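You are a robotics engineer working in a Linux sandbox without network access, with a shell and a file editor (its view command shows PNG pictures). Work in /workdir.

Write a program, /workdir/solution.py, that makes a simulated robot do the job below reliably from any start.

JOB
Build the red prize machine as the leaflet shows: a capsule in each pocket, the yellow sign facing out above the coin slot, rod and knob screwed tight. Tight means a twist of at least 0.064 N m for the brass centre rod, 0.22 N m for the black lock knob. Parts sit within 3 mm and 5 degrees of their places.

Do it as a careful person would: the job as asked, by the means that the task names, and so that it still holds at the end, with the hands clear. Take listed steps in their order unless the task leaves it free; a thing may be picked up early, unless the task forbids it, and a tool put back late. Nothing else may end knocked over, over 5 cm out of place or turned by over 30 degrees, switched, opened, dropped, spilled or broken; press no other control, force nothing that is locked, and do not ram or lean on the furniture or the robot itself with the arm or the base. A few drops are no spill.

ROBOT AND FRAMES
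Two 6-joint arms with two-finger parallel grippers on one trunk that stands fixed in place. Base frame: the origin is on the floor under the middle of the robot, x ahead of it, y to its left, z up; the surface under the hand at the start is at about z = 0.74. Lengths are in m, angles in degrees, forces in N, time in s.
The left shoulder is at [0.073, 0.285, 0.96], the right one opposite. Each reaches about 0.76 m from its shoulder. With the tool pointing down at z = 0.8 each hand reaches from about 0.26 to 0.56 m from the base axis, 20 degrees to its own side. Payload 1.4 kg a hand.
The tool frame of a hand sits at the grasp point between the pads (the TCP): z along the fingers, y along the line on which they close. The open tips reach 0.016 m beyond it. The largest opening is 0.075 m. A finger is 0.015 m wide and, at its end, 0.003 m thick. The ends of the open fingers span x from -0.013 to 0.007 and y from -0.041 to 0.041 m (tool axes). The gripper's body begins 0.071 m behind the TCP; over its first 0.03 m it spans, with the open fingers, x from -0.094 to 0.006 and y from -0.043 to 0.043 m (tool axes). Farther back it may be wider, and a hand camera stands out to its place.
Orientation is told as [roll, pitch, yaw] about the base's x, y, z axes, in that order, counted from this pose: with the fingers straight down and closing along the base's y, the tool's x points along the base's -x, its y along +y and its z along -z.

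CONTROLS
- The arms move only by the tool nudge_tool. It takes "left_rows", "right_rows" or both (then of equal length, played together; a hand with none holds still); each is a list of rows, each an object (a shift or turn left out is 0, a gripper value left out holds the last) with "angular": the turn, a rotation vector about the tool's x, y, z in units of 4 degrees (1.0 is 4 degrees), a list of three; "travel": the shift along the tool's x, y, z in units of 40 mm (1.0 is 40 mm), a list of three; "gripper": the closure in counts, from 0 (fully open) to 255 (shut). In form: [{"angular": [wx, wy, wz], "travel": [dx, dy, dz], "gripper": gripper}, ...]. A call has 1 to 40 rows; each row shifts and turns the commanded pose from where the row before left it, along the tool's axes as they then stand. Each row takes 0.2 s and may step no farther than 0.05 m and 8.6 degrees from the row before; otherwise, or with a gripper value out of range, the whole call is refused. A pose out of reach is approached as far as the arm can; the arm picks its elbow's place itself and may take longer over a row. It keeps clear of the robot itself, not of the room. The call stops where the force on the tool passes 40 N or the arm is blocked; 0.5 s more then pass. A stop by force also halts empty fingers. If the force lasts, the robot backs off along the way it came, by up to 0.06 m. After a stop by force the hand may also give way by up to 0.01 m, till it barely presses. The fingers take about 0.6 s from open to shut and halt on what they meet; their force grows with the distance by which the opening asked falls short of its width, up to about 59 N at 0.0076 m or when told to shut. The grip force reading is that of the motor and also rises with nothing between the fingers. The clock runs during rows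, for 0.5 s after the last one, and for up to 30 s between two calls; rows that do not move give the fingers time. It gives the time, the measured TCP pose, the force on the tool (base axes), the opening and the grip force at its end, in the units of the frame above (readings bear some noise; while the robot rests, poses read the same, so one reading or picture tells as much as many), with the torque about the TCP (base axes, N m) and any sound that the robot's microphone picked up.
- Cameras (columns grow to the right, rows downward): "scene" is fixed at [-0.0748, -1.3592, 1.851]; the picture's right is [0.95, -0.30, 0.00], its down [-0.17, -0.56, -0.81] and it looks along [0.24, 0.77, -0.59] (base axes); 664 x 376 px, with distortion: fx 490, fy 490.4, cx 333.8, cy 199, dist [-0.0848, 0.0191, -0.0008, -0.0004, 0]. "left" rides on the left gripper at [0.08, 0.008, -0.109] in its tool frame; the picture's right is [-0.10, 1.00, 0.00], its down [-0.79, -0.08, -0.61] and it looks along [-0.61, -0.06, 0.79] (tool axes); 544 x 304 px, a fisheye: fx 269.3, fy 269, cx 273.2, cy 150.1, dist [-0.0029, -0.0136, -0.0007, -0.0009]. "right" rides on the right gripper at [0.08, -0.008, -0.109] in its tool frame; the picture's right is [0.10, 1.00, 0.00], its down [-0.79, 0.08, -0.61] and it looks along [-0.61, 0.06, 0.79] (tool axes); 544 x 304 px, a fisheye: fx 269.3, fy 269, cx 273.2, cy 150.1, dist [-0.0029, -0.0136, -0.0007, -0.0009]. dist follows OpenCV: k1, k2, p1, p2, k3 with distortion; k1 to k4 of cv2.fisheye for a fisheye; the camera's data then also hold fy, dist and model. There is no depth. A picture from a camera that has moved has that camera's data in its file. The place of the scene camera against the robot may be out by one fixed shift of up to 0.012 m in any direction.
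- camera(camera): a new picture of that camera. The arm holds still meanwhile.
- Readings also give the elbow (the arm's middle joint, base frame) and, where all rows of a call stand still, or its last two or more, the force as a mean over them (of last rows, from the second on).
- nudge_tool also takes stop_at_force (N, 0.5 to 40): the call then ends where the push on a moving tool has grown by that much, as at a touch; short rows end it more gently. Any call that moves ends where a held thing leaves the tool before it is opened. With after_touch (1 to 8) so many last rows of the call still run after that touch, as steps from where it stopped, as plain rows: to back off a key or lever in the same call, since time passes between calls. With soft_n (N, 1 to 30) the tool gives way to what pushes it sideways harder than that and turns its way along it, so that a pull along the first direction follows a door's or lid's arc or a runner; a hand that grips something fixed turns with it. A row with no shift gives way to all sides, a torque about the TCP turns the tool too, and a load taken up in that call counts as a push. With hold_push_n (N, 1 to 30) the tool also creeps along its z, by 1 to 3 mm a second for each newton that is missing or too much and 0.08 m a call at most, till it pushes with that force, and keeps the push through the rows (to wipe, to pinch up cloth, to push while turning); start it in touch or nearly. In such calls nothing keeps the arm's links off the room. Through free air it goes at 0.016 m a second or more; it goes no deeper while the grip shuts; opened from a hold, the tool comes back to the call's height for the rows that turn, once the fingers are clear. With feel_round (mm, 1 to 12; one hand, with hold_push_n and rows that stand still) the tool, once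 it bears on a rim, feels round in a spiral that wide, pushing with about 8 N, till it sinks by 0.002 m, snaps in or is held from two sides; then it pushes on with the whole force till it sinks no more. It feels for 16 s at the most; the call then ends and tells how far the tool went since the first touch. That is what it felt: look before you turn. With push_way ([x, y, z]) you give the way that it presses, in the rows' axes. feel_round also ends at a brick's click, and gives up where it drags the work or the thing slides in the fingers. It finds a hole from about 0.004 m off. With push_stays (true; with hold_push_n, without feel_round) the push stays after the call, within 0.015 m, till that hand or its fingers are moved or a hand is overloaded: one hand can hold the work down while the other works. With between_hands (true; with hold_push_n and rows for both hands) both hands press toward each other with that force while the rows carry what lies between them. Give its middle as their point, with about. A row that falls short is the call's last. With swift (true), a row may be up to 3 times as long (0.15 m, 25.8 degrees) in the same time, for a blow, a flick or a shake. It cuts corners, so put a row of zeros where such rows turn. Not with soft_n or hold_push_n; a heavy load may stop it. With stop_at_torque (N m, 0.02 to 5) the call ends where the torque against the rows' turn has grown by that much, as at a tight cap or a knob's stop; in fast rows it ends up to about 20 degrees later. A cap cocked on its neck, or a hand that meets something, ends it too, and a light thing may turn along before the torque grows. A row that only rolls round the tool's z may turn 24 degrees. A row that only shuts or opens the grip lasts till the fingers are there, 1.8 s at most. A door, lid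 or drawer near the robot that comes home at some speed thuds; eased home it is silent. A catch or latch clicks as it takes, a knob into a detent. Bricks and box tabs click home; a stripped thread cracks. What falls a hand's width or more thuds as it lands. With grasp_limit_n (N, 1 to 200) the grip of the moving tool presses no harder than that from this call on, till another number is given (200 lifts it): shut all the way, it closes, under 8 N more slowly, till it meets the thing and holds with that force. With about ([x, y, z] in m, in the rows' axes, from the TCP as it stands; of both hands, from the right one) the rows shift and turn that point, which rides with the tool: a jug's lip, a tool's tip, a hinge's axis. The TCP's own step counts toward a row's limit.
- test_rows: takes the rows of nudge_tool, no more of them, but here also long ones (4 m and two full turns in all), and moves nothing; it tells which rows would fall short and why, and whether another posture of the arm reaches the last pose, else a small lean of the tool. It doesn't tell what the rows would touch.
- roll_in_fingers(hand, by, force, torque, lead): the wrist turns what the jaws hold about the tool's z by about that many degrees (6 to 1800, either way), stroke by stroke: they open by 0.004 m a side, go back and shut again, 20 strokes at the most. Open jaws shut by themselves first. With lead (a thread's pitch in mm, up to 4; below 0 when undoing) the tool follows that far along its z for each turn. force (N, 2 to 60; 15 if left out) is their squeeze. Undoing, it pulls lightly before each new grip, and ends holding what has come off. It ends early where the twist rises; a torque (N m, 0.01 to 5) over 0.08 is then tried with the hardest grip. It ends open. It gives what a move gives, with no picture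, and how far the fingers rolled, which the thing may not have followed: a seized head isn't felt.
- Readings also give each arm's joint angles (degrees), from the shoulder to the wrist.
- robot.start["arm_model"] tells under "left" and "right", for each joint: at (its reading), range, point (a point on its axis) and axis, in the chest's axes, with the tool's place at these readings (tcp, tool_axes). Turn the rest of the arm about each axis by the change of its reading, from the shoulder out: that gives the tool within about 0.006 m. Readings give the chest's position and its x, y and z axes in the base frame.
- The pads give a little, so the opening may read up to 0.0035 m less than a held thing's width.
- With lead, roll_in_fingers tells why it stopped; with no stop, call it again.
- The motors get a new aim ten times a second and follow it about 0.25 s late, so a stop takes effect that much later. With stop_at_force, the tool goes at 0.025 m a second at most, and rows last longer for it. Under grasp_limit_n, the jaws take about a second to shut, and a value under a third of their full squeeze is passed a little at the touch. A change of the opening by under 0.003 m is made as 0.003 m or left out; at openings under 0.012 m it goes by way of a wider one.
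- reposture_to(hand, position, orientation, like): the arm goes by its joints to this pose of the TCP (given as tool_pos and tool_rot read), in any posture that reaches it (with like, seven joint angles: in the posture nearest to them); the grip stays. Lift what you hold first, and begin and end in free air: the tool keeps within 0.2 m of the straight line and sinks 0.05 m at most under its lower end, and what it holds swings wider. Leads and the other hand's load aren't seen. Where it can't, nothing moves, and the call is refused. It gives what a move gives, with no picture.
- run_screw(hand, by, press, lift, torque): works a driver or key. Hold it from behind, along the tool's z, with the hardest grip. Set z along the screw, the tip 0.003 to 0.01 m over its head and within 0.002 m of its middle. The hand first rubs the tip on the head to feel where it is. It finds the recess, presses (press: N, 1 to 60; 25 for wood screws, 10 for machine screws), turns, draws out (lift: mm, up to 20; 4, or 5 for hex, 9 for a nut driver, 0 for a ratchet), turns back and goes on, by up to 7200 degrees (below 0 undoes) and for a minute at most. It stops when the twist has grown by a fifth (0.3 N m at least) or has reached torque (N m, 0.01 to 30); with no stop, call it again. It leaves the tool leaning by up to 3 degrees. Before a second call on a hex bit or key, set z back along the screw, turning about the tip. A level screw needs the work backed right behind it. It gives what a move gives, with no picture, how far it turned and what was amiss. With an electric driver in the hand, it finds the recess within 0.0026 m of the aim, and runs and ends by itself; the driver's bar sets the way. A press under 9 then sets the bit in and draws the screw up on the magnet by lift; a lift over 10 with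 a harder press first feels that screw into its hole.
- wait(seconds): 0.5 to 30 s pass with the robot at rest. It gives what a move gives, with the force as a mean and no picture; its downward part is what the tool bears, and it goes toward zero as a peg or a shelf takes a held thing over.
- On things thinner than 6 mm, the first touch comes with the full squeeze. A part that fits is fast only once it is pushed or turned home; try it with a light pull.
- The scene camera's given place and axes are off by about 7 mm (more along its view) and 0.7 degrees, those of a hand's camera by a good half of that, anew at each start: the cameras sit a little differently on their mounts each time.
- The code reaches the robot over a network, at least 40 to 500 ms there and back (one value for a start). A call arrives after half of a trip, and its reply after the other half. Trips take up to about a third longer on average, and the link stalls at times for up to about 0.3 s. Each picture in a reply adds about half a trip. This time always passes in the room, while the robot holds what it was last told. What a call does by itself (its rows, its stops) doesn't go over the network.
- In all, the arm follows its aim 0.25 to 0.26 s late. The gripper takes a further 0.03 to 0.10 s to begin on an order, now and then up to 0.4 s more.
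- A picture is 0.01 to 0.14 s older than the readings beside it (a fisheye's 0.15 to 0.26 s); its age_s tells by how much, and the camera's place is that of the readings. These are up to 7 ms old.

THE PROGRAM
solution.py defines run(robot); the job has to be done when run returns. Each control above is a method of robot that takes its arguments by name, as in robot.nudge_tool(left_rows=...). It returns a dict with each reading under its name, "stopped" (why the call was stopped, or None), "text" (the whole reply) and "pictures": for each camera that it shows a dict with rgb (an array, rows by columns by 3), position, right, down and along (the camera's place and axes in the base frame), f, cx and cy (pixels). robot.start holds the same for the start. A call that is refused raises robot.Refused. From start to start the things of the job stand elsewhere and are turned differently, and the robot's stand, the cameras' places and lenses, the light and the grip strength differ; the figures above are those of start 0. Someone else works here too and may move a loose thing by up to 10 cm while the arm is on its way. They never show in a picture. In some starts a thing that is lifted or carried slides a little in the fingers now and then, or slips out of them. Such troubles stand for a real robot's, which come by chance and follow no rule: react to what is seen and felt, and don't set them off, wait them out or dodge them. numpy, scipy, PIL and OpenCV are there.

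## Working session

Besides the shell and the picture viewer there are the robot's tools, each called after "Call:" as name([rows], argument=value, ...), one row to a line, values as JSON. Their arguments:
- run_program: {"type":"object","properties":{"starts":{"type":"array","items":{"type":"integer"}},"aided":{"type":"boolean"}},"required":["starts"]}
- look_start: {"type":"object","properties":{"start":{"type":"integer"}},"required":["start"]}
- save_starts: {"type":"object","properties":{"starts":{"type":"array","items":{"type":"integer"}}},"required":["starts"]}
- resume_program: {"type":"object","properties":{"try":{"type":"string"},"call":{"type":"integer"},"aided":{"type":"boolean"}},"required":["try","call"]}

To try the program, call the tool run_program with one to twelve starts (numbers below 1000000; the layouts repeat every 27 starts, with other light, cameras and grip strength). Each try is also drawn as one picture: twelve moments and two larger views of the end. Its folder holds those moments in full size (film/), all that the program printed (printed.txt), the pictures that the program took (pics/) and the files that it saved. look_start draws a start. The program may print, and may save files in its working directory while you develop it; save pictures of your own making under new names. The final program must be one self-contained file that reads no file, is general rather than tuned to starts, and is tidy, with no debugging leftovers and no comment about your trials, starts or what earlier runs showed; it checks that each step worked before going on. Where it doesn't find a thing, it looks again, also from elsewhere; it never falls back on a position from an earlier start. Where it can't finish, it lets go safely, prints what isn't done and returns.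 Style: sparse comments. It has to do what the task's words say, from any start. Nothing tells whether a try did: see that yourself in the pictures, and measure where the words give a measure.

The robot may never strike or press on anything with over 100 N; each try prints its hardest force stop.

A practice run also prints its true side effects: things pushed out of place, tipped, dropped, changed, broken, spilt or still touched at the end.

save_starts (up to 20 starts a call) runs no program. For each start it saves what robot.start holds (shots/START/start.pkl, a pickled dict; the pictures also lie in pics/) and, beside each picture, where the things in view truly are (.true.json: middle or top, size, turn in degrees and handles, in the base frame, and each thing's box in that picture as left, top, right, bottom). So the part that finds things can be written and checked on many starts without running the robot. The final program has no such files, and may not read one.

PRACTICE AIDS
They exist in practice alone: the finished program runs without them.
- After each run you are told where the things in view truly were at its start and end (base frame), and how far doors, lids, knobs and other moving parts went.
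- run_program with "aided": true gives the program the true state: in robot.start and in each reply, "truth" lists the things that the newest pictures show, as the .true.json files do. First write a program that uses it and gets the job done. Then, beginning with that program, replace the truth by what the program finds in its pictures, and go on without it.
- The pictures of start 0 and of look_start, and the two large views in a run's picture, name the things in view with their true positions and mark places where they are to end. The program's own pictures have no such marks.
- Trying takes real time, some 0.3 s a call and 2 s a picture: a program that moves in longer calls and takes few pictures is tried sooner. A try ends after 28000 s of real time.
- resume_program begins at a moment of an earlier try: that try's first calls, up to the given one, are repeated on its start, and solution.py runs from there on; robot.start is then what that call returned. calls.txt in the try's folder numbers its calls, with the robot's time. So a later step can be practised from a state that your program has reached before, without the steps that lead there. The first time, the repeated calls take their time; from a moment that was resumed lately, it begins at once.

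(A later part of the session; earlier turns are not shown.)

```bash
cd /workdir && cat src/f_rig.py src/g_find.py
```

```text
# ---------------------------------------------------------------- the robot

class Rig:
    """Moves the arms, takes pictures, and learns the arms' errors from every sight of the base."""

    def __init__(self, robot):
        self.robot = robot
        self.left, self.right = self.arms = [Arm(name) for name in HANDS]
        self.room = Room(self.arms)
        self.base = Body(BASE)
        self.belief = np.r_[np.zeros(3), CAL_MEAN, CAL_MEAN]
        self.doubt = np.diag(np.r_[1, 1, 1, CAL_SIGMA, CAL_SIGMA] ** 2)
        self.calibrated = False
        self.read(robot.start)
        for arm in self.arms:
            arm.aim = arm.command = arm.joints
            arm.window = View(robot.start["pictures"][arm.name])
            arm.window.blot([apply(arm.forward(arm.joints), piece) for opening in (0.02, 0.045, 0.075)
                             for piece in finger_pieces(opening)], [], 5)
            arm.note_mount(inverse(arm.forward(arm.joints)) @ arm.window.pose)

    def read(self, reply):
        for arm in self.arms:
            rot = Rotation.from_euler("xyz", reply[arm.name + "_tool_rot"], degrees=True).as_matrix()
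            arm.joints = arm.backward(frame(rot, reply[arm.name + "_tool_pos"]) @ DOWN)
            arm.opening = reply[arm.name + "_gripper_width"]
            if arm.held:
                arm.held.pose = arm.tool() @ arm.grasp

    def play(self, arm, path, opening=None, **options):
        """Aims at each row of joint readings in turn. False if something stopped the arm."""
        if np.isnan(path).any():
            raise Trouble(f"the {arm.name} arm does not reach")
        commands = np.array([arm.command] + [q + arm.burden(q) for q in path])
        poses, rows = arm.forward(commands), []
        for a, b in zip(poses, poses[1:]):
            step = inverse(a) @ b
            travel, turn = step[:3, 3] / 0.04, rotvec(step[:3, :3]) / (4 * DEG)
            parts = 1 + int(max(np.linalg.norm(travel) / 1.2, np.linalg.norm(turn) / 2.1))
            rows += [{"travel": (rotation(-turn * 4 * DEG * i / parts) @ travel / parts).tolist(),
                      "angular": (turn / parts).tolist()} for i in range(parts)]
        if opening is not None:
            rows[0]["gripper"] = int(np.clip(round(255 * (1 - opening / 0.075)), 0, 255))
        for first in range(0, len(rows), 40):
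            reply = self.robot.nudge_tool(**{arm.name + "_rows": rows[first:first + 40]}, **options)
            self.read(reply)
            if reply["stopped"] or "out of reach" in reply["text"] or "leant on" in reply["text"]:
                arm.aim = arm.command = arm.joints
                arm.adrift = True
                return False
        arm.aim, arm.command = np.array(path[-1]), commands[-1]
        return True

    def follow(self, arm, corners, pace=0.04, rest=1, **options):
        """Goes through joint readings on straight legs, easing in and out."""
        path = []
        for a, b in zip(corners, corners[1:]):
            for count in itertools.count(1):
                t = np.linspace(0, 1, count + 1)[:, None]
                leg = a + (b - a) * (0.5 * t + 0.5 * t * t * (3 - 2 * t))
                T = arm.forward(leg)
                turn = np.einsum("nij,nij->n", T[1:, :3, :3], T[:-1, :3, :3]).min()
                if np.linalg.norm(np.diff(T[:, :3, 3], axis=0), axis=1).max() < pace and turn > 1 + 2 * math.cos(pace * 3.4):
                    break
            path += list(leg[1:])
        return self.play(arm, path + [path[-1]] * rest, **options)

    def travel(self, arm, goal, opening=None, room=0.02):
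        """Takes a free way to the joint readings goal. False if there is none."""
        corners = self.room.route(arm, goal, room + 0.007 * bool(arm.held))
        if corners is None:
            return False
        corners = np.vstack([arm.aim, corners[1:]])
        if self.follow(arm, corners, 0.03 if arm.held else 0.04, opening=opening):
            return True
        legs = self.room.effort(corners[:-1], arm.joints) + self.room.effort(corners[1:], arm.joints)
        leg = np.argmin(legs - self.room.effort(corners[:-1], corners[1:]))
        self.follow(arm, np.vstack([arm.aim, corners[leg::-1]]), 0.02)
        return False

    def slide(self, arm, start, end, step=0.01, shake=0.0, **options):
        """Moves the tool straight from one pose to another; shaking frees the joints from sticking."""
        twist = twist_between(start, end)
        count = 1 + int(max(np.linalg.norm(twist[:3]), 0.15 * np.linalg.norm(twist[3:])) / step)
        path = arm.solve(np.array([nudged(start, twist * (i + 1) / count) for i in range(count)]))
        if arm.margin(path).min() < 0:
            raise Trouble(f"the {arm.name} arm does not reach")
        wobble = shake * (-1.0) ** (np.arange(count) // 2)
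        return self.play(arm, np.vstack([path + np.outer(wobble, STICKING), path[-1]]), **options)

    def settle(self, arm, pose, point=None, within=0.0007):
        """Brings the tool to pose with fading wobbles, which leave each joint in the middle of its play.
        Unless something is in its way, where the arm comes to rest also tells where its command truly lies."""
        goal = arm.solve(pose)
        if arm.margin(goal) < 0:
            raise Trouble(f"the {arm.name} arm does not reach")
        wobble = np.linspace(1.8, 0, 18) * (-1) ** np.arange(18)
        miss, total = np.inf, np.zeros(6)
        for _ in range(4):
            through = self.play(arm, goal + np.outer(np.r_[0, wobble], STICKING))
            before, miss = miss, np.linalg.norm(twist_between(arm.tool(), pose, point) * [1, 1, 0.5, 0.05, 0.05, 0.06])
            blocked = miss > max(0.003, 0.75 * before) and total.any()
            if not through:
                total[:] = 0
            elif arm.adrift or miss > within:
                drift = -total if blocked else (arm.joints - goal) * (1 if arm.adrift else 0.8)
                arm.aim, arm.command, arm.adrift, total = arm.aim + drift, arm.command + drift, False, total + drift
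            if miss < within or blocked:
                return

    def fingers(self, arm, opening, force=None):
        self.play(arm, [arm.aim] * 2, opening, **({} if force is None else {"grasp_limit_n": force}))

    def view(self, arm):
        view = View(self.robot.camera(camera=arm.name)["pictures"][arm.name])
        if len(arm.mounts) < 12:
            arm.note_mount(inverse(arm.forward(arm.joints)) @ view.pose)
        view.arm, view.joints = arm, arm.backward(view.pose @ inverse(arm.mount))
        view.pose = arm.tool(view.joints) @ arm.lens()
        other = self.room.other(arm)
        view.blot([apply(arm.tool(view.joints), p) for p in finger_pieces(arm.opening)], [], 3 if self.calibrated else 9)
        balls = np.vstack([carried(other.tool(), HAND_BALLS), link_balls(other, other.joints)])
        view.blot([apply(other.tool(), p) for p in finger_pieces(other.opening)], balls, 2 if self.calibrated else 20)
        return view

    def sighting(self, trace):
        """The base's pose before a camera, with the weight that it deserves."""
        view = trace.view
        motion = trace.motion(self.base.middle)
        cov = np.linalg.inv((motion.T * trace.sure) @ motion / Fit.NOISE ** 2 + np.diag([100.0] * 3 + [1.0] * 3))
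        play = view.arm.play(view.joints, self.base.middle)
        return view.arm, view.joints, inverse(view.pose) @ self.base.pose, np.linalg.cholesky(np.linalg.inv(cov + play @ play.T)).T

    def learn(self, sightings, keep=True):
        """Updates the base's place and both arms' errors."""
        def misfit(x, arm, joints, seen, weight):
            base, cal = yawed(x[2], (x[0], x[1], TABLE)), x[spans[arm]]
            return weight @ twist_between(base, arm.tool(joints, cal) @ arm.lens(cal) @ seen, apply(base, BASE.middle))

        spans = {self.left: np.arange(3, 23), self.right: np.arange(23, 43)}
        self.belief[:3] = *self.base.pos[:2], heading(self.base.pose)
        x = np.r_[self.belief[:3], self.left.cal, self.right.cal]
        for _ in range(2 if self.calibrated else 4):
            information = np.linalg.inv(self.doubt)
            slope = information @ (x - self.belief)
            for sighting in sightings:
                error = misfit(x, *sighting)
                rates = np.zeros((6, len(x)))
                for i in np.r_[0:3, spans[sighting[0]]]:
                    rates[:, i] = (misfit(x + 1e-6 * (np.arange(len(x)) == i), *sighting) - error) / 1e-6
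                trust = 1 / (1 + error @ error / (12 if self.calibrated else 100))
                information += trust * rates.T @ rates
                slope += trust * rates.T @ error
            x = x - np.linalg.solve(information, slope)
        for arm, span in spans.items():
            arm.cal = x[span]
        self.base.pose = yawed(x[2], (x[0], x[1], TABLE))
        if keep:
            self.belief, self.doubt = x, np.linalg.inv(information)

    def loosen_base(self, by=0.003):
        self.doubt[:3, :3] += np.diag([by, by, by / 0.1]) ** 2

    def park(self, arm):
        for room, y in itertools.product((0.02, 0.01), (0.45, 0.36)):
            goal = arm.backward(shift(0.27, y * arm.side, 1.03) @ pitched(-15 * DEG) @ DOWN)
            if self.room.effort(arm.joints, goal) < 0.03 or self.travel(arm, goal, room=room):
                return

    def look(self, arm, points, distance, elevation, liking=None, but=(), share=0.9, also=(), count=2500):
        """Takes a picture from where the camera sees points, and all it can of the sets in also. None if it cannot."""
        sets = [points, *also]
        target = np.mean([some.mean(0) for some in sets], axis=0)
        q, cameras = self.room.outlooks(arm, target, distance, elevation, 30 if also else 0, count)
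        merit = -self.room.effort(q, arm.joints) + (liking(q, cameras) if liking else 0)
        for some in sets if also else ():
            local = (some[::1 + len(some) // 40] - cameras[:, None, :3, 3]) @ cameras[:, :3, :3]
            merit += 2.5 * arm.window.shows(arm.window.pixels(local)).mean(1)
        tries = 0
        for some in np.array_split(np.argsort(-merit), 1 + len(q) // 20):
            for i in some[self.room.clearance(arm, q[some]) > 0.018] if len(some) else ():
                if tries < 5 and self.room.exposed(arm, cameras[i, :3, 3], points, but) >= share:
                    tries += 1
                    if self.travel(arm, q[i]):
                        return self.view(arm)
        return None

    def deck(self):
        return apply(self.base.pose, rectangle(0.072, 0.072, DECK + 0.001, 0.03)[:, :3])

    def frame_base(self, view, rough):
        """Moves the view till the base's edges match. Returns their trace, or None."""
        if rough:
            spots = table_grid(0.008).reshape(-1, 3)
            near = red_boxes(view, 0.07, DECK, spots[np.linalg.norm(spots - self.base.pos, axis=1) < 0.09])
            if near:
                turn = wrap(heading(near[0]) - heading(self.base.pose), math.pi / 2)
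                view.pose = self.base.pose @ inverse(yawed(heading(self.base.pose) + turn, near[0][:3, 3])) @ view.pose
            orbit = np.vstack([skew(self.base.middle - view.eye), np.eye(3)]) * 2 * DEG
            Fit([view], [self.base], {view: np.hstack([spread(6, 6, 6, 0.3, 0.3, 0.3), orbit])}, self.room.bodies)
        fit = Fit([view], [self.base], {view: spread(4, 4, 4, 1, 1, 1)}, self.room.bodies)
        share, count = fit.support(self.base)
        return fit.traces[0] if share > 0.7 and count > 80 else None

    def find_base(self):
        spots = table_grid(0.01).reshape(-1, 3)
        for (x, y), arm in itertools.product(((0.45, 0), (0.62, 0), (0.33, 0), (0.5, -0.2), (0.5, 0.2)), self.arms[::-1]):
            self.park(self.room.other(arm))
            view = self.look(arm, np.array([[x, y, TABLE + DECK]]), (0.32, 0.45), (45, 85))
            for pose in red_boxes(view, 0.07, DECK, spots)[:3] if view else ():
                self.base.pose, view.pose = pose, arm.tool(view.joints) @ arm.lens()
                trace = self.frame_base(view, True)
                if trace:
                    self.room.bodies.append(self.base)
                    return self.learn([self.sighting(trace)], keep=False)
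        raise Trouble("the base is not to be seen")

    def calibrate(self, count):
        """Looks at the base from many postures of each arm. Returns the views."""
        sightings, views = [], []
        for arm in self.arms[::-1]:
            self.park(self.room.other(arm))
            used = []

            def unlike(q, cameras):
                if len(used) < 2 and not self.calibrated or not used:
                    return -3 * np.linalg.norm(cameras[:, :3, 3] - self.base.middle, axis=1)
                return np.linalg.norm((q[:, None] - used) * [1, 1, 1, 1, 1.3, 0.5], axis=-1).min(1)

            for _ in range(2 * count):
                view = self.look(arm, self.deck(), (0.2, 0.42), (35, 85), unlike, share=0.5)
                trace = view and self.frame_base(view, len(used) < 4 and not self.calibrated)
                if trace:
                    used.append(view.joints)
                    views.append(view)
                    sightings.append(self.sighting(trace))
                    self.learn(sightings, keep=False)
                if len(used) == count:
                    break
            if len(used) < count / 2:
                raise Trouble(f"the {arm.name} hand got no good look at the base")
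        self.learn(sightings)
        self.calibrated = True
        for view in views:
            view.pose = view.arm.tool(view.joints) @ view.arm.lens()
        return views

    def glance(self, x, y):
        """A picture, from high up, of the table round this place."""
        for arm in sorted((arm for arm in self.arms if not arm.held), key=lambda arm: -y * arm.side):
            self.park(self.room.other(arm))
            view = self.look(arm, np.array([[x, y, TABLE]]), (0.3, 0.46), (48, 88), share=0,
                             liking=lambda q, cameras: np.abs(cameras[:, 1, 0]) + self.room.rng.uniform(0, 0.4, len(q)))
            if view:
                return [view]
        return []

    def track(self, views):
        """Follows the base in these pictures. False if they show that it is not where it was."""
        free = {view: view.arm.play(view.joints, view.eye) for view in views}
        before = self.base.pose
        fit = Fit(views, [self.base], {**free, self.base: spread(2, 2, 0, 0, 0, 1)}, self.room.bodies)
        good = [t for t in fit.traces if fit.support(self.base, t.view)[0] > 0.6 and t.sure.sum() > 50]
        if good:
            sightings = [self.sighting(trace) for trace in good]
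            if np.abs(twist_between(before, self.base.pose) * [1, 1, 0, 0, 0, 0.1]).max() > 0.0015:
                self.loosen_base()
            else:
                self.base.pose = before
            self.learn(sightings)
        else:
            fit.undo()
        for view in views:
            view.pose = view.arm.tool(view.joints) @ view.arm.lens()
        return bool(good) or fit.samples < 120 or fit.support(self.base)[0] > 0.5


# ---------------------------------------------------------------- finding things

LOOKOUTS = [(0.4, 0.05), (0.4, 0.33), (0.62, 0.3), (0.62, -0.05), (0.62, -0.3), (0.4, -0.33)]


def own_axes(body, twists):
    """Twists given in a body's axes about its origin, as twists in base axes about its middle."""
    shifts, turns = body.pose[:3, :3] @ twists[:3], body.pose[:3, :3] @ twists[3:]
    return np.vstack([shifts - skew(body.middle - body.pos) @ turns, turns])


class Finder(Rig):
    """Finds the kit on the table, and finds a thing again when it has been moved."""

    def refine(self, views, free, fixed=()):
        """Fits the free bodies, and the cameras within their play."""
        cameras = {view: view.arm.play(view.joints, view.eye) for view in views}
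        return Fit(views, list(free) + list(fixed), {**cameras, **free}, self.room.bodies)

    def riders(self, holder):
        return [body for body in self.room.bodies if body.holder is holder]

    def clearest(self, views, body, count=4):
        """The views that show the body best."""
        top = apply(body.pose, body.shape.skin[body.shape.skin[:, 2] > 0.3 * body.shape.height])
        others = [other for other in self.room.bodies if other is not body and other.holder is not body]
        merit = np.array([view.sees(top, others).mean() ** 2 * (view.eye - body.middle)[2]
                          / np.linalg.norm(view.eye - body.middle) ** 3 for view in views])
        return [views[i] for i in np.argsort(-merit)[:count] if merit[i] > 0.15 * merit.max()]

    def place(self, views, thing, doubt):
        """Fits a thing that stands on the table. Panes lean in their slots, so they are fitted one by one."""
        panes, fits = self.riders(thing) if thing.shape is PANE_RACK else [], []
        for share in (0.4, 0.7, 1.0):
            fits.append(self.refine(views, {thing: share * doubt * spread(6, 6, 0, 0, 0, 5)}, [] if panes else self.riders(thing)))
            fits[-1].undo()
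        fit = max(fits, key=lambda fit: fit.score(thing))
        fit.adopt()
        for pane in panes if fit.shows(thing, count=50) else ():
            before, pane.seat = pane.seat, pane.slot
            if not self.refine(views, {pane: own_axes(pane, spread(0.7, 0.7, 0, 4, 0, 0.3))}).shows(pane):
                pane.seat = before
            fit.adopt()
        return fit

    def spot(self, thing, views):
        """Searches the views for a thing that stands on the table. False if it is not seen."""
        before, others = thing.pose, [b for b in self.room.standing() if b is not thing and b.holder is None]
        poses, found = [pose for score, pose in PATTERNS[thing.shape].search(views) if score > 0.25], []
        if self.room.bounds and thing.shape in SLOTS:
            poses = [before] + [pose @ yawed(math.pi * (pose[:3, 0] @ before[:3, 0] < 0)) for pose in poses]
        for thing.pose in poses:
            if all(other.distance(thing.middle) > 0.012 for other in others):
                some = self.clearest(views, thing)
                self.place(some, thing, 1.0)
                fit = self.place(some, thing, 0.4)
                self.note('spot', fit, thing)
                if fit.shows(thing, 0.62, 30):
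                    return True
                if fit.shows(thing, 0.43 if thing.shape is TRAY else 0.55, 30):
                    found.append((fit.support(thing)[0], thing.pose))
        thing.pose = max(found, key=lambda entry: entry[0])[1] if found else before
        return bool(found)

    def search(self, things, views, places):
        """Finds the things in these views, and in more of them taken round the given places."""
        floor, self.room.floor = self.room.floor, TABLE + 0.145
        try:
            for scatter in (0.0, 0.05, 0.1):
                for place in places:
                    views = views + self.glance(*self.room.rng.normal(place, scatter))
                things = [thing for thing in things if not (views and self.spot(thing, views))]
                if not things:
                    return views
                places = LOOKOUTS if scatter else places
        finally:
            self.room.floor = floor
        raise Trouble(f"the {things[0].name} is not to be seen")

    def survey(self):
        """Finds the base, calibrates both arms on it, and finds all else."""
        self.find_base()
        views = self.calibrate(8)
        things = [Body(shape, shift(z=-9)) for shape in PATTERNS]
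        self.room.bodies += things + [Body(shape, seat, thing) for thing in things for shape, seat in SLOTS.get(thing.shape, ())]
        views = self.search(things, views, LOOKOUTS)
        self.room.stake_out()
        self.find_front(views)

    def every(self, *shapes):
        return [body for body in self.room.bodies if body.shape in shapes]

    def find_front(self, views):
        """Turns the model of the base so that its coin plate is on the one side that is not red."""
        plate = np.array(list(itertools.product(np.linspace(-0.027, 0.027, 7), [-0.0745], np.linspace(0.01, 0.08, 9))))
        others = [body for body in self.room.bodies if body is not self.base]
        for attempt in range(7):
            evidence = np.zeros(4)
            for (i, angle), view in itertools.product(enumerate(QUARTERS), views):
                pose = self.base.pose @ yawed(angle)
                points = apply(pose, plate)
                seen = view.sees(points, others) & (unit(points - view.eye) @ pose[:3, 1] > 0.2)
                evidence[i] += ((1 - 2 * redness(view.colours(view.project(points)[None])[0])) * seen).mean()
            order = np.argsort(-evidence)
            self.note('front %s' % evidence)
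            if evidence[order[0]] - evidence[order[1]] > 0.5 and evidence[order[0]] > -0.2:
                self.base.pose = self.base.pose @ yawed(QUARTERS[order[0]])
                return
            side = self.base.pose @ yawed(QUARTERS[order[attempt % 2]])
            for arm in sorted(self.arms, key=lambda arm: arm.side * side[1, 1]):
                self.park(self.room.other(arm))
                view = self.look(arm, apply(side, plate[::8]), (0.18, 0.4), (20, 70), share=0.6)
                if view:
                    views = views + [view]
                    break
        raise Trouble("the base's coin slot is not to be seen")

    def follow_base(self):
        """Finds the base again after it has been moved."""
        before = self.base.pose
        spots = table_grid(0.008).reshape(-1, 3)
        spots = spots[np.linalg.norm(spots - self.base.pos, axis=1) < 0.14]
        for _ in range(4):
            views = self.glance(*before[:2, 3])
            found = [yawed(heading(before) + wrap(heading(pose) - heading(before), math.pi / 2), pose[:3, 3])
                     for view in views for pose in red_boxes(view, 0.07, DECK, spots)]
            for self.base.pose in [before] + found if views else ():
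                for doubt in (1.0, 0.3):
                    fit = self.refine(views, {self.base: doubt * spread(7, 7, 0, 0, 0, 5)})
                self.note('base', fit, self.base)
                if fit.support(self.base)[0] > 0.7 and fit.support(self.base)[1] > 80:
                    return self.loosen_base(0.006)
            self.base.pose = before
        raise Trouble("the base is not to be seen")

    def note(self, *what):
        pass
```

```bash
cd /workdir && cat src/h_work.py
```

```text
# ---------------------------------------------------------------- handling

def grips(heights, tilts, turns, sideways=(0,), by_tips=False):
    """Tool poses in a part's frame, with their costs; heights maps the fingertips' heights to costs."""
    poses, costs = [], []
    for (z, z_cost), tilt, turn, x in itertools.product(heights.items(), tilts, turns, sideways):
        tool = pitched(-tilt * DEG) @ DOWN
        tip = apply(tool, (0.007 * np.sign(tilt), 0, 0.016))
        poses.append(yawed(turn * DEG) @ shift(x - by_tips * max(tip[0], 0), 0, z - tip[2]) @ tool)
        costs.append(z_cost + (abs(tilt - 8) / 30) ** 2 + abs(x) * 30)
    return np.array(poses), np.array(costs)


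class Kind:
    """How one kind of part is taken, carried and put in.

    width and gape are the fingers' openings on it and round it; draw lifts it out of its rack;
    entry is its height over its seat at the first touch, short the height at which it is let go,
    caught the height under which it finds the rest of its way by itself; span is the half length
    that has to line up; loose and seated tell how it may lie off."""

    def __init__(self, holds, width, gape, force, draw, entry, loose, seated=None, short=0.0, caught=0.003, span=0.0):
        self.holds, self.costs = holds
        self.width, self.gape, self.force = width, gape, force
        self.draw, self.entry, self.short, self.caught, self.span = draw, entry, short, caught, span
        self.loose, self.seated = spread(*loose), spread(*seated or (1, 1, 0, 0, 0, 0))

    def held_at(self, opening):
        return -min(0.004, 0.6 * self.width) < opening - self.width < 0.0016


Source = namedtuple("Source", "holder seat grasp hold draw")
PITCH, THREAD = 0.00125, {ROD: 0.0075, KNOB: 0.008}
FLAT = (POST, PANE, SIGN)
PECKS = 0.001 * np.array([(0, 0), (0, 0), (0, 0), (0, 1), (0, -1), (1, 0), (-1, 0), (1, 1), (-1, -1), (1, -1), (-1, 1), (0, 0)])
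ROUND, SQUARE, TILTS = range(0, 360, 15), range(0, 360, 90), range(-10, 71, 10)
KINDS = {
    WHEEL: Kind(grips({0.017: 0}, TILTS, ROUND), 0.0228, 0.045, 40, 0.03, 0.01, (4, 4, 0, 0, 0, 4), (0.5, 0.5, 0, 0, 0, 2),
                span=0.015),
    CAPSULE: Kind(grips({0.013: 0, 0.017: 4}, TILTS, ROUND), 0.026, 0.04, 14, 0.03, 0.014, (3, 3, 0, 0, 0, 0), short=0.005, caught=0.007),
    ROD: Kind(grips({0.065: 0, 0.085: 0.4}, TILTS, ROUND), 0.011, 0.028, 60, 0.045, 0.027, (3, 3, 0, 1, 1, 0), (0.4, 0.4, 0, 0.1, 0.1, 0),
              caught=0.008),
    POST: Kind(grips({0.062: 0, 0.085: 0.4}, TILTS, SQUARE), 0.0132, 0.028, 50, 0.045, 0.024, (3, 3, 0, 1, 1, 2),
               (0.6, 0.6, 0, 0.2, 0.2, 1.5), caught=0.013, span=0.01),
    PANE: Kind(grips({0.07: 0, 0.08: 0.3}, range(-40, 71, 10), (0, 180), (0, -0.015)), 0.002, 0.018, 60, 0.035, 0.1,
               (3, 3, 0, 2, 0.3, 1.5), caught=0.009, span=0.053),
    LID: Kind(grips({0.0125: 0}, TILTS, ROUND), 0.0347, 0.055, 60, 0.03, 0.041, (4, 4, 0, 0, 0, 3), span=0.05),
    KNOB: Kind(grips({0.003: 0}, TILTS, ROUND), 0.029, 0.05, 35, 0.03, 0.005, (4, 4, 0, 0, 0, 0)),
}
KINDS[SIGN] = KINDS[PANE]
KINDS[BASE] = Kind(grips({DECK + 0.0015: 0}, TILTS, SQUARE, by_tips=True), 0.022, 0.042, 60, 0, 0, (4, 4, 0, 0, 0, 3))
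KINDS[PANE_RACK] = Kind(grips({0.075: 0, 0.085: 1.5}, range(-40, 71, 10), (0, 180), (0.02, 0, -0.02, -0.04)), 0.002, 0.028, 60,
                        0, 0, (4, 4, 0, 0, 0, 3))
WALLS = [yawed(angle) @ shift(0, -CORNER, DECK) for angle in QUARTERS]


class Worker(Finder):
    """Takes parts and puts them in their seats."""

    def __init__(self, robot):
        super().__init__(robot)
        self.tried = []

    def play(self, arm, path, opening=None, **options):
        through = super().play(arm, path, opening, **options)
        if arm.held and not KINDS[arm.held.shape].held_at(arm.opening):
            part, arm.held = arm.held, None
            part.seat = yawed(heading(part.pose), (*part.pos[:2], TABLE))
            self.fingers(arm, KINDS[part.shape].gape)
            raise Trouble(f"the {part.name} slipped out of the fingers")
        return through

    def confirm(self, view, part, doubt=1.0):
        """Fits a part that is not in the fingers. False if it is not there, None if too little of its place is in view."""
        before = {body: body.seat for body in self.room.bodies}
        seen = True
        if part.holder not in (None, self.base):
            fit = self.place([view], part.holder, 0.7 * doubt)
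            self.note('holder', fit, part.holder)
            if fit.samples < 70:
                fit.undo()
            else:
                seen, doubt = fit.shows(part.holder, 0.36 if part.holder.shape is TRAY else 0.54), 0.5
        fit = self.refine([view], {part: own_axes(part, doubt * KINDS[part.shape].loose)})
        self.note('confirm', fit, part)
        if seen and fit.shows(part, 0.33 if part.shape is CAPSULE else 0.5):
            return True
        for body, seat in before.items():
            body.seat = seat
        return None if seen and fit.samples < 30 else False

    def locate(self, arm, part):
        """Takes a close look at a part, and searches for it if it is not where it was."""
        for attempt in range(4):
            thing = part.holder or part
            top = part.skin[part.shape.skin[:, 2] > part.shape.height - 0.01]
            self.park(self.room.other(arm))
            view = self.look(arm, top, (0.16, 0.34 + 0.04 * attempt), (45, 80),
                             lambda q, cameras: -6 * np.linalg.norm(cameras[:, :3, 3] - part.middle, axis=1),
                             [part], 0.9 - 0.1 * attempt, [thing.skin] * (thing.shape is PANE_RACK), 5000)
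            if view and self.confirm(view, part):
                return
            if thing is self.base:
                self.follow_base()
            elif thing.shape in PATTERNS and (attempt or thing is part):
                self.search([thing], [], [thing.pos[:2]] * 2)
        raise Trouble(f"the {part.name} is not to be seen")

    def tipped(self, part):
        """The pose in which a part is gripped: a pane is tipped in its slot toward the robot."""
        if part.holder is None or part.holder.shape is not PANE_RACK:
            return part.pose
        upright = yawed(heading(part.pose), part.pos)
        return upright @ frame(about(0, 4 * DEG * upright[:2, 1] @ unit((part.pos - self.right.foot)[:2])))

    def astride(self, part, holds):
        """The tool's poses with the open fingers round the part."""
        tools = self.tipped(part) @ holds
        tools[..., 3] = (part.pose @ holds)[..., 3]
        return tools

    def handroom(self, arm, q, part):
        """The room round the hand at the part, with nothing else between the fingers."""
        kind = KINDS[part.shape]
        return np.min([self.room.clearance(arm, q, opening, [part], loaded=False, alone=True)
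                       for opening in (kind.gape, kind.width / 2)], axis=0)

    def staleness(self, thing, arm, q):
        """A cost for postures like those in which the thing has been tried for."""
        return sum(2 * np.exp(-(self.room.effort(q, old) / 0.08) ** 2) for *key, old in self.tried if key == [thing, arm])

    def choose(self, part, seats):
        """The arm, hold and seat that suit best, or None."""
        kind, turn = KINDS[part.shape], 1.8 * (part.shape in THREAD)
        stages = ((-turn, kind.short), (-turn / 2, kind.entry / 2), (0, kind.entry + 0.012), (0, 0.7 * self.rise(part)))
        options = []
        for arm in self.arms:
            tools = self.astride(part, kind.holds)
            taking = np.array([arm.solve(shift(z=z) @ tools) for z in (0, self.draw(part), self.rise(part))])
            usable = arm.margin(taking).min(0)
            for i in np.flatnonzero(usable > 3):
                usable[i] *= self.handroom(arm, taking[0, i], part)[0] > 0.0015
            stale = self.staleness(part, arm, taking[0])
            for seat in seats:
                putting = np.array([arm.solve(self.base.pose @ seat @ yawed(a, UP * z) @ kind.holds) for a, z in stages])
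                margin = np.minimum(usable, arm.margin(putting).min(0))
                cost = kind.costs + stale + 8 / np.maximum(margin, 1) + 0.3 * self.room.effort(taking[0], putting[0])
                options += [(cost[i], arm, i, seat, np.vstack([taking[:, i], putting[:, i]])) for i in np.flatnonzero(margin > 3)]
        best = None
        for cost, arm, i, seat, q in sorted(options, key=lambda option: option[0])[:1000]:
            if best and cost > best[0]:
                break
            room = self.handroom(arm, q, part)
            cost += 0.004 / max(np.delete(room, [0, 3]).min(), 1e-4)
            if room.min() > 0.0015 and (best is None or cost < best[0]):
                best = cost, arm, kind.holds[i], seat
        return best and best[1:]

    @staticmethod
    def rise(part):
        """How far above its hold the hand comes in."""
        return part.shape.height - KINDS[part.shape].holds[:, 2, 3].min() + 0.025

    def draw(self, part):
        """How far the part is lifted to come free."""
        kind = KINDS[part.shape]
        return kind.entry + 0.01 if part.holder is self.base else kind.draw

    def go(self, arm, pose, opening=None):
        goal = arm.solve(pose)
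        if arm.margin(goal) < 0:
            raise Trouble(f"the {arm.name} arm does not reach")
        if self.room.clearance(arm, goal)[0] < min(0.02, self.room.clearance(arm, goal, alone=True)[0]):
            self.park(self.room.other(arm))
        for room in (0.02, 0.02, 0.012, 0.008):
            if self.travel(arm, goal, opening, room):
                return
            self.park(self.room.other(arm))
        raise Trouble(f"no way for the {arm.name} arm")

    def headroom(self, arm, pose, most):
        """How far, up to most, the arm's reach lets the tool rise from pose."""
        heights = np.linspace(0, most, 16)
        within = arm.margin(arm.solve(np.array([shift(z=z) @ pose for z in heights[1:]]))) > 0.5
        return heights[np.cumprod(within).sum()]

    def grip(self, arm, part, hold, gape):
        """Comes down on a part and shuts the fingers on it."""
        kind = KINDS[part.shape]
        above = shift(z=self.rise(part)) @ self.astride(part, hold)
        self.go(arm, above, gape)
        self.settle(arm, above, within=0.0015)
        if self.confirm(self.view(arm), part, 0.4) is False:
            raise Trouble(f"the {part.name} is not under the hand")
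        low = shift(z=0.002) @ self.astride(part, hold)
        self.slide(arm, shift(z=self.headroom(arm, low, self.rise(part))) @ low, low, 0.008)
        if not np.allclose(part.pose, self.tipped(part)):
            part.pose = self.tipped(part)
            self.slide(arm, low, part.pose @ hold, 0.003)
        self.settle(arm, part.pose @ hold, within=0.0012)
        if np.linalg.norm((arm.tool() - part.pose @ hold)[:3, 3]) < 0.005:
            self.fingers(arm, 0, kind.force)
        if not kind.held_at(arm.opening):
            self.withdraw(arm, part, gape)
            raise Trouble(f"the fingers missed the {part.name}")

    def unclasp(self, arm, gape):
        self.play(arm, [arm.joints] * 2)
        self.fingers(arm, gape)
        if arm.adrift and arm.margin(arm.joints) > 1:
            self.settle(arm, arm.tool(), within=0.002)

    def withdraw(self, arm, part, gape):
        self.unclasp(arm, gape)
        rise = self.headroom(arm, arm.tool(), self.rise(part))
        if rise:
            self.slide(arm, arm.tool(), shift(z=rise) @ arm.tool(), 0.008)

    def take(self, part, seats):
        """Grips the part with a hold that suits one of the seats. Returns the arm and that seat."""
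        choice = self.choose(part, seats)
        self.locate(choice[0] if choice else min(self.arms, key=lambda arm: -part.pos[1] * arm.side), part)
        choice = self.choose(part, seats)
        if not choice:
            raise Trouble(f"no hold on the {part.name} brings it to its place")
        arm, hold, seat = choice
        self.note('fetch %s %s tilt %.0f' % (part.name, arm.name, lean(hold @ DOWN) / DEG))
        self.tried.append((part, arm, arm.solve(self.astride(part, hold))))
        self.grip(arm, part, hold, KINDS[part.shape].gape)
        arm.grasp = inverse(arm.tool()) @ part.pose
        arm.grasp[1, 3] -= (arm.grasp @ np.r_[hold[:3, 3], 1])[1]
        arm.held, arm.source = part, Source(part.holder, part.seat, arm.grasp.copy(), hold, self.draw(part))
        part.holder, part.seat = None, part.pose
        return arm, seat

    def lift(self, arm):
        """Draws the gripped part out of its place."""
        part, source = arm.held, arm.source
        start = (source.holder.pose @ source.seat if source.holder else source.seat) @ source.hold
        self.slide(arm, start, shift(z=max(source.draw, self.headroom(arm, start, source.draw + 0.02))) @ start, 0.006)
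        if arm.tool()[2, 3] - start[2, 3] < 0.5 * source.draw:
            self.slide(arm, arm.tool(), start, 0.004)
            self.release(arm, source.holder, source.seat)
            raise Trouble(f"the {part.name} does not come free")

    def watch(self, arm, seat, used):
        """The other hand looks at the held part over its seat, along the line on which the fingers close,
        from a place not yet used."""
        watcher, across, skin = self.room.other(arm), arm.tool()[:3, 1], arm.held.shape.skin
        foot = apply(self.base.pose @ seat, skin[skin[:, 2] < 0.001] + UP * (KINDS[arm.held.shape].entry + 0.007))

        def crosswise(q, cameras):
            eyes = cameras[:, :3, 3]
            rays = eyes - foot.mean(0)
            stale = sum(np.exp(-((eyes - view.eye) ** 2).sum(1) / 0.07 ** 2) for view in used)
            return 3 * np.minimum(np.abs(unit(rays) @ across), 0.75) - 6 * np.linalg.norm(rays, axis=1) - stale

        if watcher.opening < 0.07:
            self.fingers(watcher, 0.075)
        for share in (0.7, 0.4):
            view = self.look(watcher, foot, (0.16, 0.36), (18, 60), crosswise, share=share, also=[arm.held.skin, self.deck()], count=8000)
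            if view:
                return used.append(view)

    @staticmethod
    def square_up(arm):
        """The pads centre the held part, and lay a flat one along themselves."""
        across = unit(arm.grasp[1, :3] * [1, 1, 0])
        across = across.round() if arm.held.shape in FLAT else across
        arm.grasp = frame(rotation(np.cross(arm.grasp[:3, :3] @ across, [0, 1, 0]))) @ arm.grasp
        arm.grasp[1, 3] = 0
        arm.held.pose = arm.tool() @ arm.grasp

    @staticmethod
    def leeway(arm, doubt):
        """One-sigma twists by which the held part may lie off: in the fingers, and with the hand."""
        part, tool = arm.held, arm.tool()
        axes = np.array([np.cross(tool[:3, 1], part.pose[:3, 2]), tool[:3, 1], part.pose[:3, 2]]).T
        sigmas = spread(1.5 * doubt, 0.5, 1.5 * doubt, 0.35, 2 * doubt, 0.35 if part.shape in FLAT else 1.2 * doubt)
        shifts, turns = (axes @ half for half in np.split(sigmas, 2))
        return np.vstack([shifts - skew(part.middle - tool[:3, 3]) @ turns, turns])

    def find_slip(self, arm, views, most):
        """Finds how far, up to most, the held part has slid down in the fingers."""
        part, scored = arm.held, []
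        self.note('SNAP', (arm, views))
        self.square_up(arm)
        overlap = part.shape.height + 0.016 - inverse(arm.grasp)[2, 3]
        for slip in np.arange(0, max(0.001, min(most, 0.45 * overlap)), 0.005):
            part.pose = shift(z=-slip) @ arm.tool() @ arm.grasp
            fit = self.refine(views, {part: self.leeway(arm, 1.3)}, [self.base])
            scored.append((fit.score(part) - 4 * (slip > 0), inverse(arm.tool()) @ part.pose))
            fit.undo()
        self.note('slip ' + ' '.join('%.0f(%.0f)' % (s, 1e3 * (arm.tool() @ (arm.grasp - g))[2, 3]) for s, g in scored))
        arm.grasp = max(scored, key=lambda entry: entry[0])[1]

    def measure(self, arm, views, doubt, anchors):
        """Finds how the held part, and the seated parts that are to take it, lie against the machine."""
        part = arm.held
        self.square_up(arm)
        free = {body: own_axes(body, doubt * KINDS[body.shape].seated) for body in anchors}
        fit = self.refine(views, {**free, part: self.leeway(arm, doubt)}, [self.base])
        arm.grasp = inverse(arm.tool()) @ part.pose
        return fit

    def aimed(self, arm, seat, height):
        """The tool's pose with the held part that high over its seat."""
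        return self.base.pose @ shift(z=height) @ seat @ inverse(arm.grasp)

    def offset(self, part, seat):
        """The twist from the seat to the part, in the seat's axes."""
        return twist_between(np.eye(4), inverse(self.base.pose @ seat) @ part.pose)

    def trued(self, seat, anchors):
        """The seat, moved to where the parts that form it stand."""
        if not anchors:
            return seat
        if anchors[0].shape is WHEEL:
            wheel = anchors[0].seat
            return yawed(wrap(heading(wheel), math.pi / 2), (*wheel[:2, 3], 0)) @ seat
        tops = np.array([apply(body.seat, (0, 0, body.shape.height))[:2] for body in anchors])
        turn = 0.0
        if len(anchors) > 1:
            found, meant = (p - p.mean(0) for p in (tops @ [1, 1j], np.sign(tops) @ [1, 1j]))
            turn = np.angle(found @ meant.conj())
        return yawed(heading(seat) + turn, (*tops.mean(0), seat[2, 3]))

    def hover(self, arm, seat, anchors, aside):
        """Brings the held part just over its seat, watched by both cameras.

        Returns the true seat, or None if the base is no longer there."""
        part = arm.held
        kind = KINDS[part.shape]
        for turn in range(4):
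            views = [self.view(arm), self.view(self.room.other(arm))]
            if not self.track(views):
                self.note('lost base')
                return None
            over = self.offset(part, seat)[2] - kind.entry
            if not turn:
                self.find_slip(arm, views, over + 0.004)
            fit = self.measure(arm, views, 0.4 if turn else 1.0, anchors)
            if max(fit.support(part, view)[0] for view in views) < (0.45 if part.shape is CAPSULE else 0.6):
                fit.undo()
                arm.grasp = inverse(arm.tool()) @ part.pose
                fit = self.measure(arm, views, 2.5, anchors)
            true = self.trued(seat, anchors) @ aside
            off = self.offset(part, true)
            self.note("hover", fit, part, off)
            if turn and (turn == 3 or np.linalg.norm(off * [1, 1, 0, 0.02, 0.02, kind.span]) < 0.0007):
                return true
            if off[2] > kind.entry + 0.012:
                self.slide(arm, arm.tool(), self.aimed(arm, true, kind.entry + 0.007), 0.006)
            self.settle(arm, self.aimed(arm, true, kind.entry + 0.004), part.pos)

    def lower(self, arm, seat, end):
        """Lets the held part down till it is that high over its seat or comes to bear. Returns its height."""
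        kind = KINDS[arm.held.shape]
        aim = height = self.offset(arm.held, seat)[2]
        while height > end + 0.001 and height - aim < 0.009:
            step = 0.009 if height > kind.entry - 0.008 else 0.016
            start, aim = aim, max(min(aim, height) - step, min(end - 0.003, aim - 0.004))
            self.slide(arm, self.aimed(arm, seat, start), self.aimed(arm, seat, aim), step / 6, shake=0.8)
            height = self.offset(arm.held, seat)[2]
            self.note("low %.1f" % (aim * 1e3), None, None, self.offset(arm.held, seat))
        return height

    def back_off(self, arm, seat, height):
        self.play(arm, [arm.joints] * 2)
        self.slide(arm, arm.tool(), self.aimed(arm, seat, height), 0.005)

    def insert(self, arm, seat, anchors=()):
        """Puts the held part in. Where it lands on a rim, lifts it, looks again and tries next to it."""
        part, used, true = arm.held, [], None
        kind = KINDS[part.shape]
        for attempt, (x, y) in enumerate(PECKS):
            height = kind.entry + 0.008 + 0.8 * self.headroom(arm, self.aimed(arm, seat, kind.entry + 0.008), 0.025)
            if true is None:
                self.go(arm, self.aimed(arm, seat, height))
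            if true is None or attempt % 2 == 0:
                self.watch(arm, seat, used)
            true = self.hover(arm, seat, anchors, shift(x, y))
            if true is None:
                self.follow_base()
                continue
            down = self.lower(arm, true, kind.short) < kind.caught
            off = twist_between(self.base.pose @ true, part.pose, part.middle)
            if down and np.linalg.norm(off * [1, 1, 0, 0, 0, kind.span]) < 0.004:
                return true @ shift(-x, -y)
            self.back_off(arm, true, height)
        raise Trouble(f"the {part.name} does not go in")

    def release(self, arm, holder=None, seat=None):
        part, arm.held = arm.held, None
        part.holder, part.seat = holder, part.pose if seat is None else seat
        self.withdraw(arm, part, KINDS[part.shape].gape)

    def sweep(self, arm, grip, start, end, rise=(0, 0), **options):
        """Swings the tool round the machine's axis. Returns the angle reached, and whether that is the end."""
        count = 2 + int(abs(end - start) / (8 * DEG))
        poses = [self.base.pose @ yawed(a, UP * z) @ grip for a, z in np.linspace((start, rise[0]), (end, rise[1]), count)]
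        through = self.play(arm, arm.solve(np.array(poses)), **options)
        return end + wrap(heading(arm.tool() @ inverse(poses[-1]))), through

    def stroke(self, arm, part, grip):
        """The widest free span of angles round the machine's axis."""
        angles = np.arange(-36, 37) * 5 * DEG
        q = arm.solve(np.array([self.base.pose @ yawed(a) @ grip for a in angles]))
        free = arm.margin(q) > 5
        free[free] = self.handroom(arm, q[free], part) > 0.002
        low = high = 36
        while low > 0 and free[low - 1] and low > 4:
            low -= 1
        while high < 72 and free[high + 1] and high - low < 34:
            high += 1
        return angles[high], angles[low]

    def screw(self, arm, seat, torque):
        """Turns the held part clockwise, stroke by stroke, till it is down and resists with that torque."""
        part = arm.held
        kind, turns = KINDS[part.shape], THREAD[part.shape] / PITCH
        slip = max(0.0, (inverse(arm.grasp) - inverse(arm.source.grasp))[2, 3])
        grip = inverse(self.base.pose) @ shift(z=-self.offset(part, seat)[2] - slip) @ arm.tool()
        high, low = self.stroke(arm, part, grip)
        angle = self.sweep(arm, grip, 0, low, (-0.005, -0.005), stop_at_torque=torque)[0] if slip < 0.003 else 0.0
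        turned, stops, sunk = -angle / (2 * math.pi), 0, 0.0
        arm.held, part.holder, part.seat = None, self.base, shift(z=-THREAD[part.shape]) @ seat
        while stops < (2 if turned > turns - 1 else 5) and turned < 2 * turns + 1 and high - low > 0.5:
            sunk = -PITCH * min(turned, turns)
            self.unclasp(arm, kind.gape)
            self.sweep(arm, grip, angle, high, (sunk, sunk))
            self.settle(arm, self.base.pose @ yawed(high, UP * sunk) @ grip, within=0.0015)
            self.fingers(arm, 0, kind.force)
            angle = high
            if not kind.held_at(arm.opening):
                break
            angle, through = self.sweep(arm, grip, high, low, (sunk, sunk - 0.001), stop_at_torque=torque)
            turned += (high - angle) / (2 * math.pi)
            stops = 0 if through else stops + kind.held_at(arm.opening)
            self.note("stroke", None, None, np.array([turned * .36, arm.opening, 0, angle, 0, 0]))
        self.unclasp(arm, kind.gape)
        self.sweep(arm, grip, angle, 0.0, (sunk, sunk))
        self.withdraw(arm, part, kind.gape)
        if stops < 2:
            raise Trouble(f"the {part.name} does not come tight")
```

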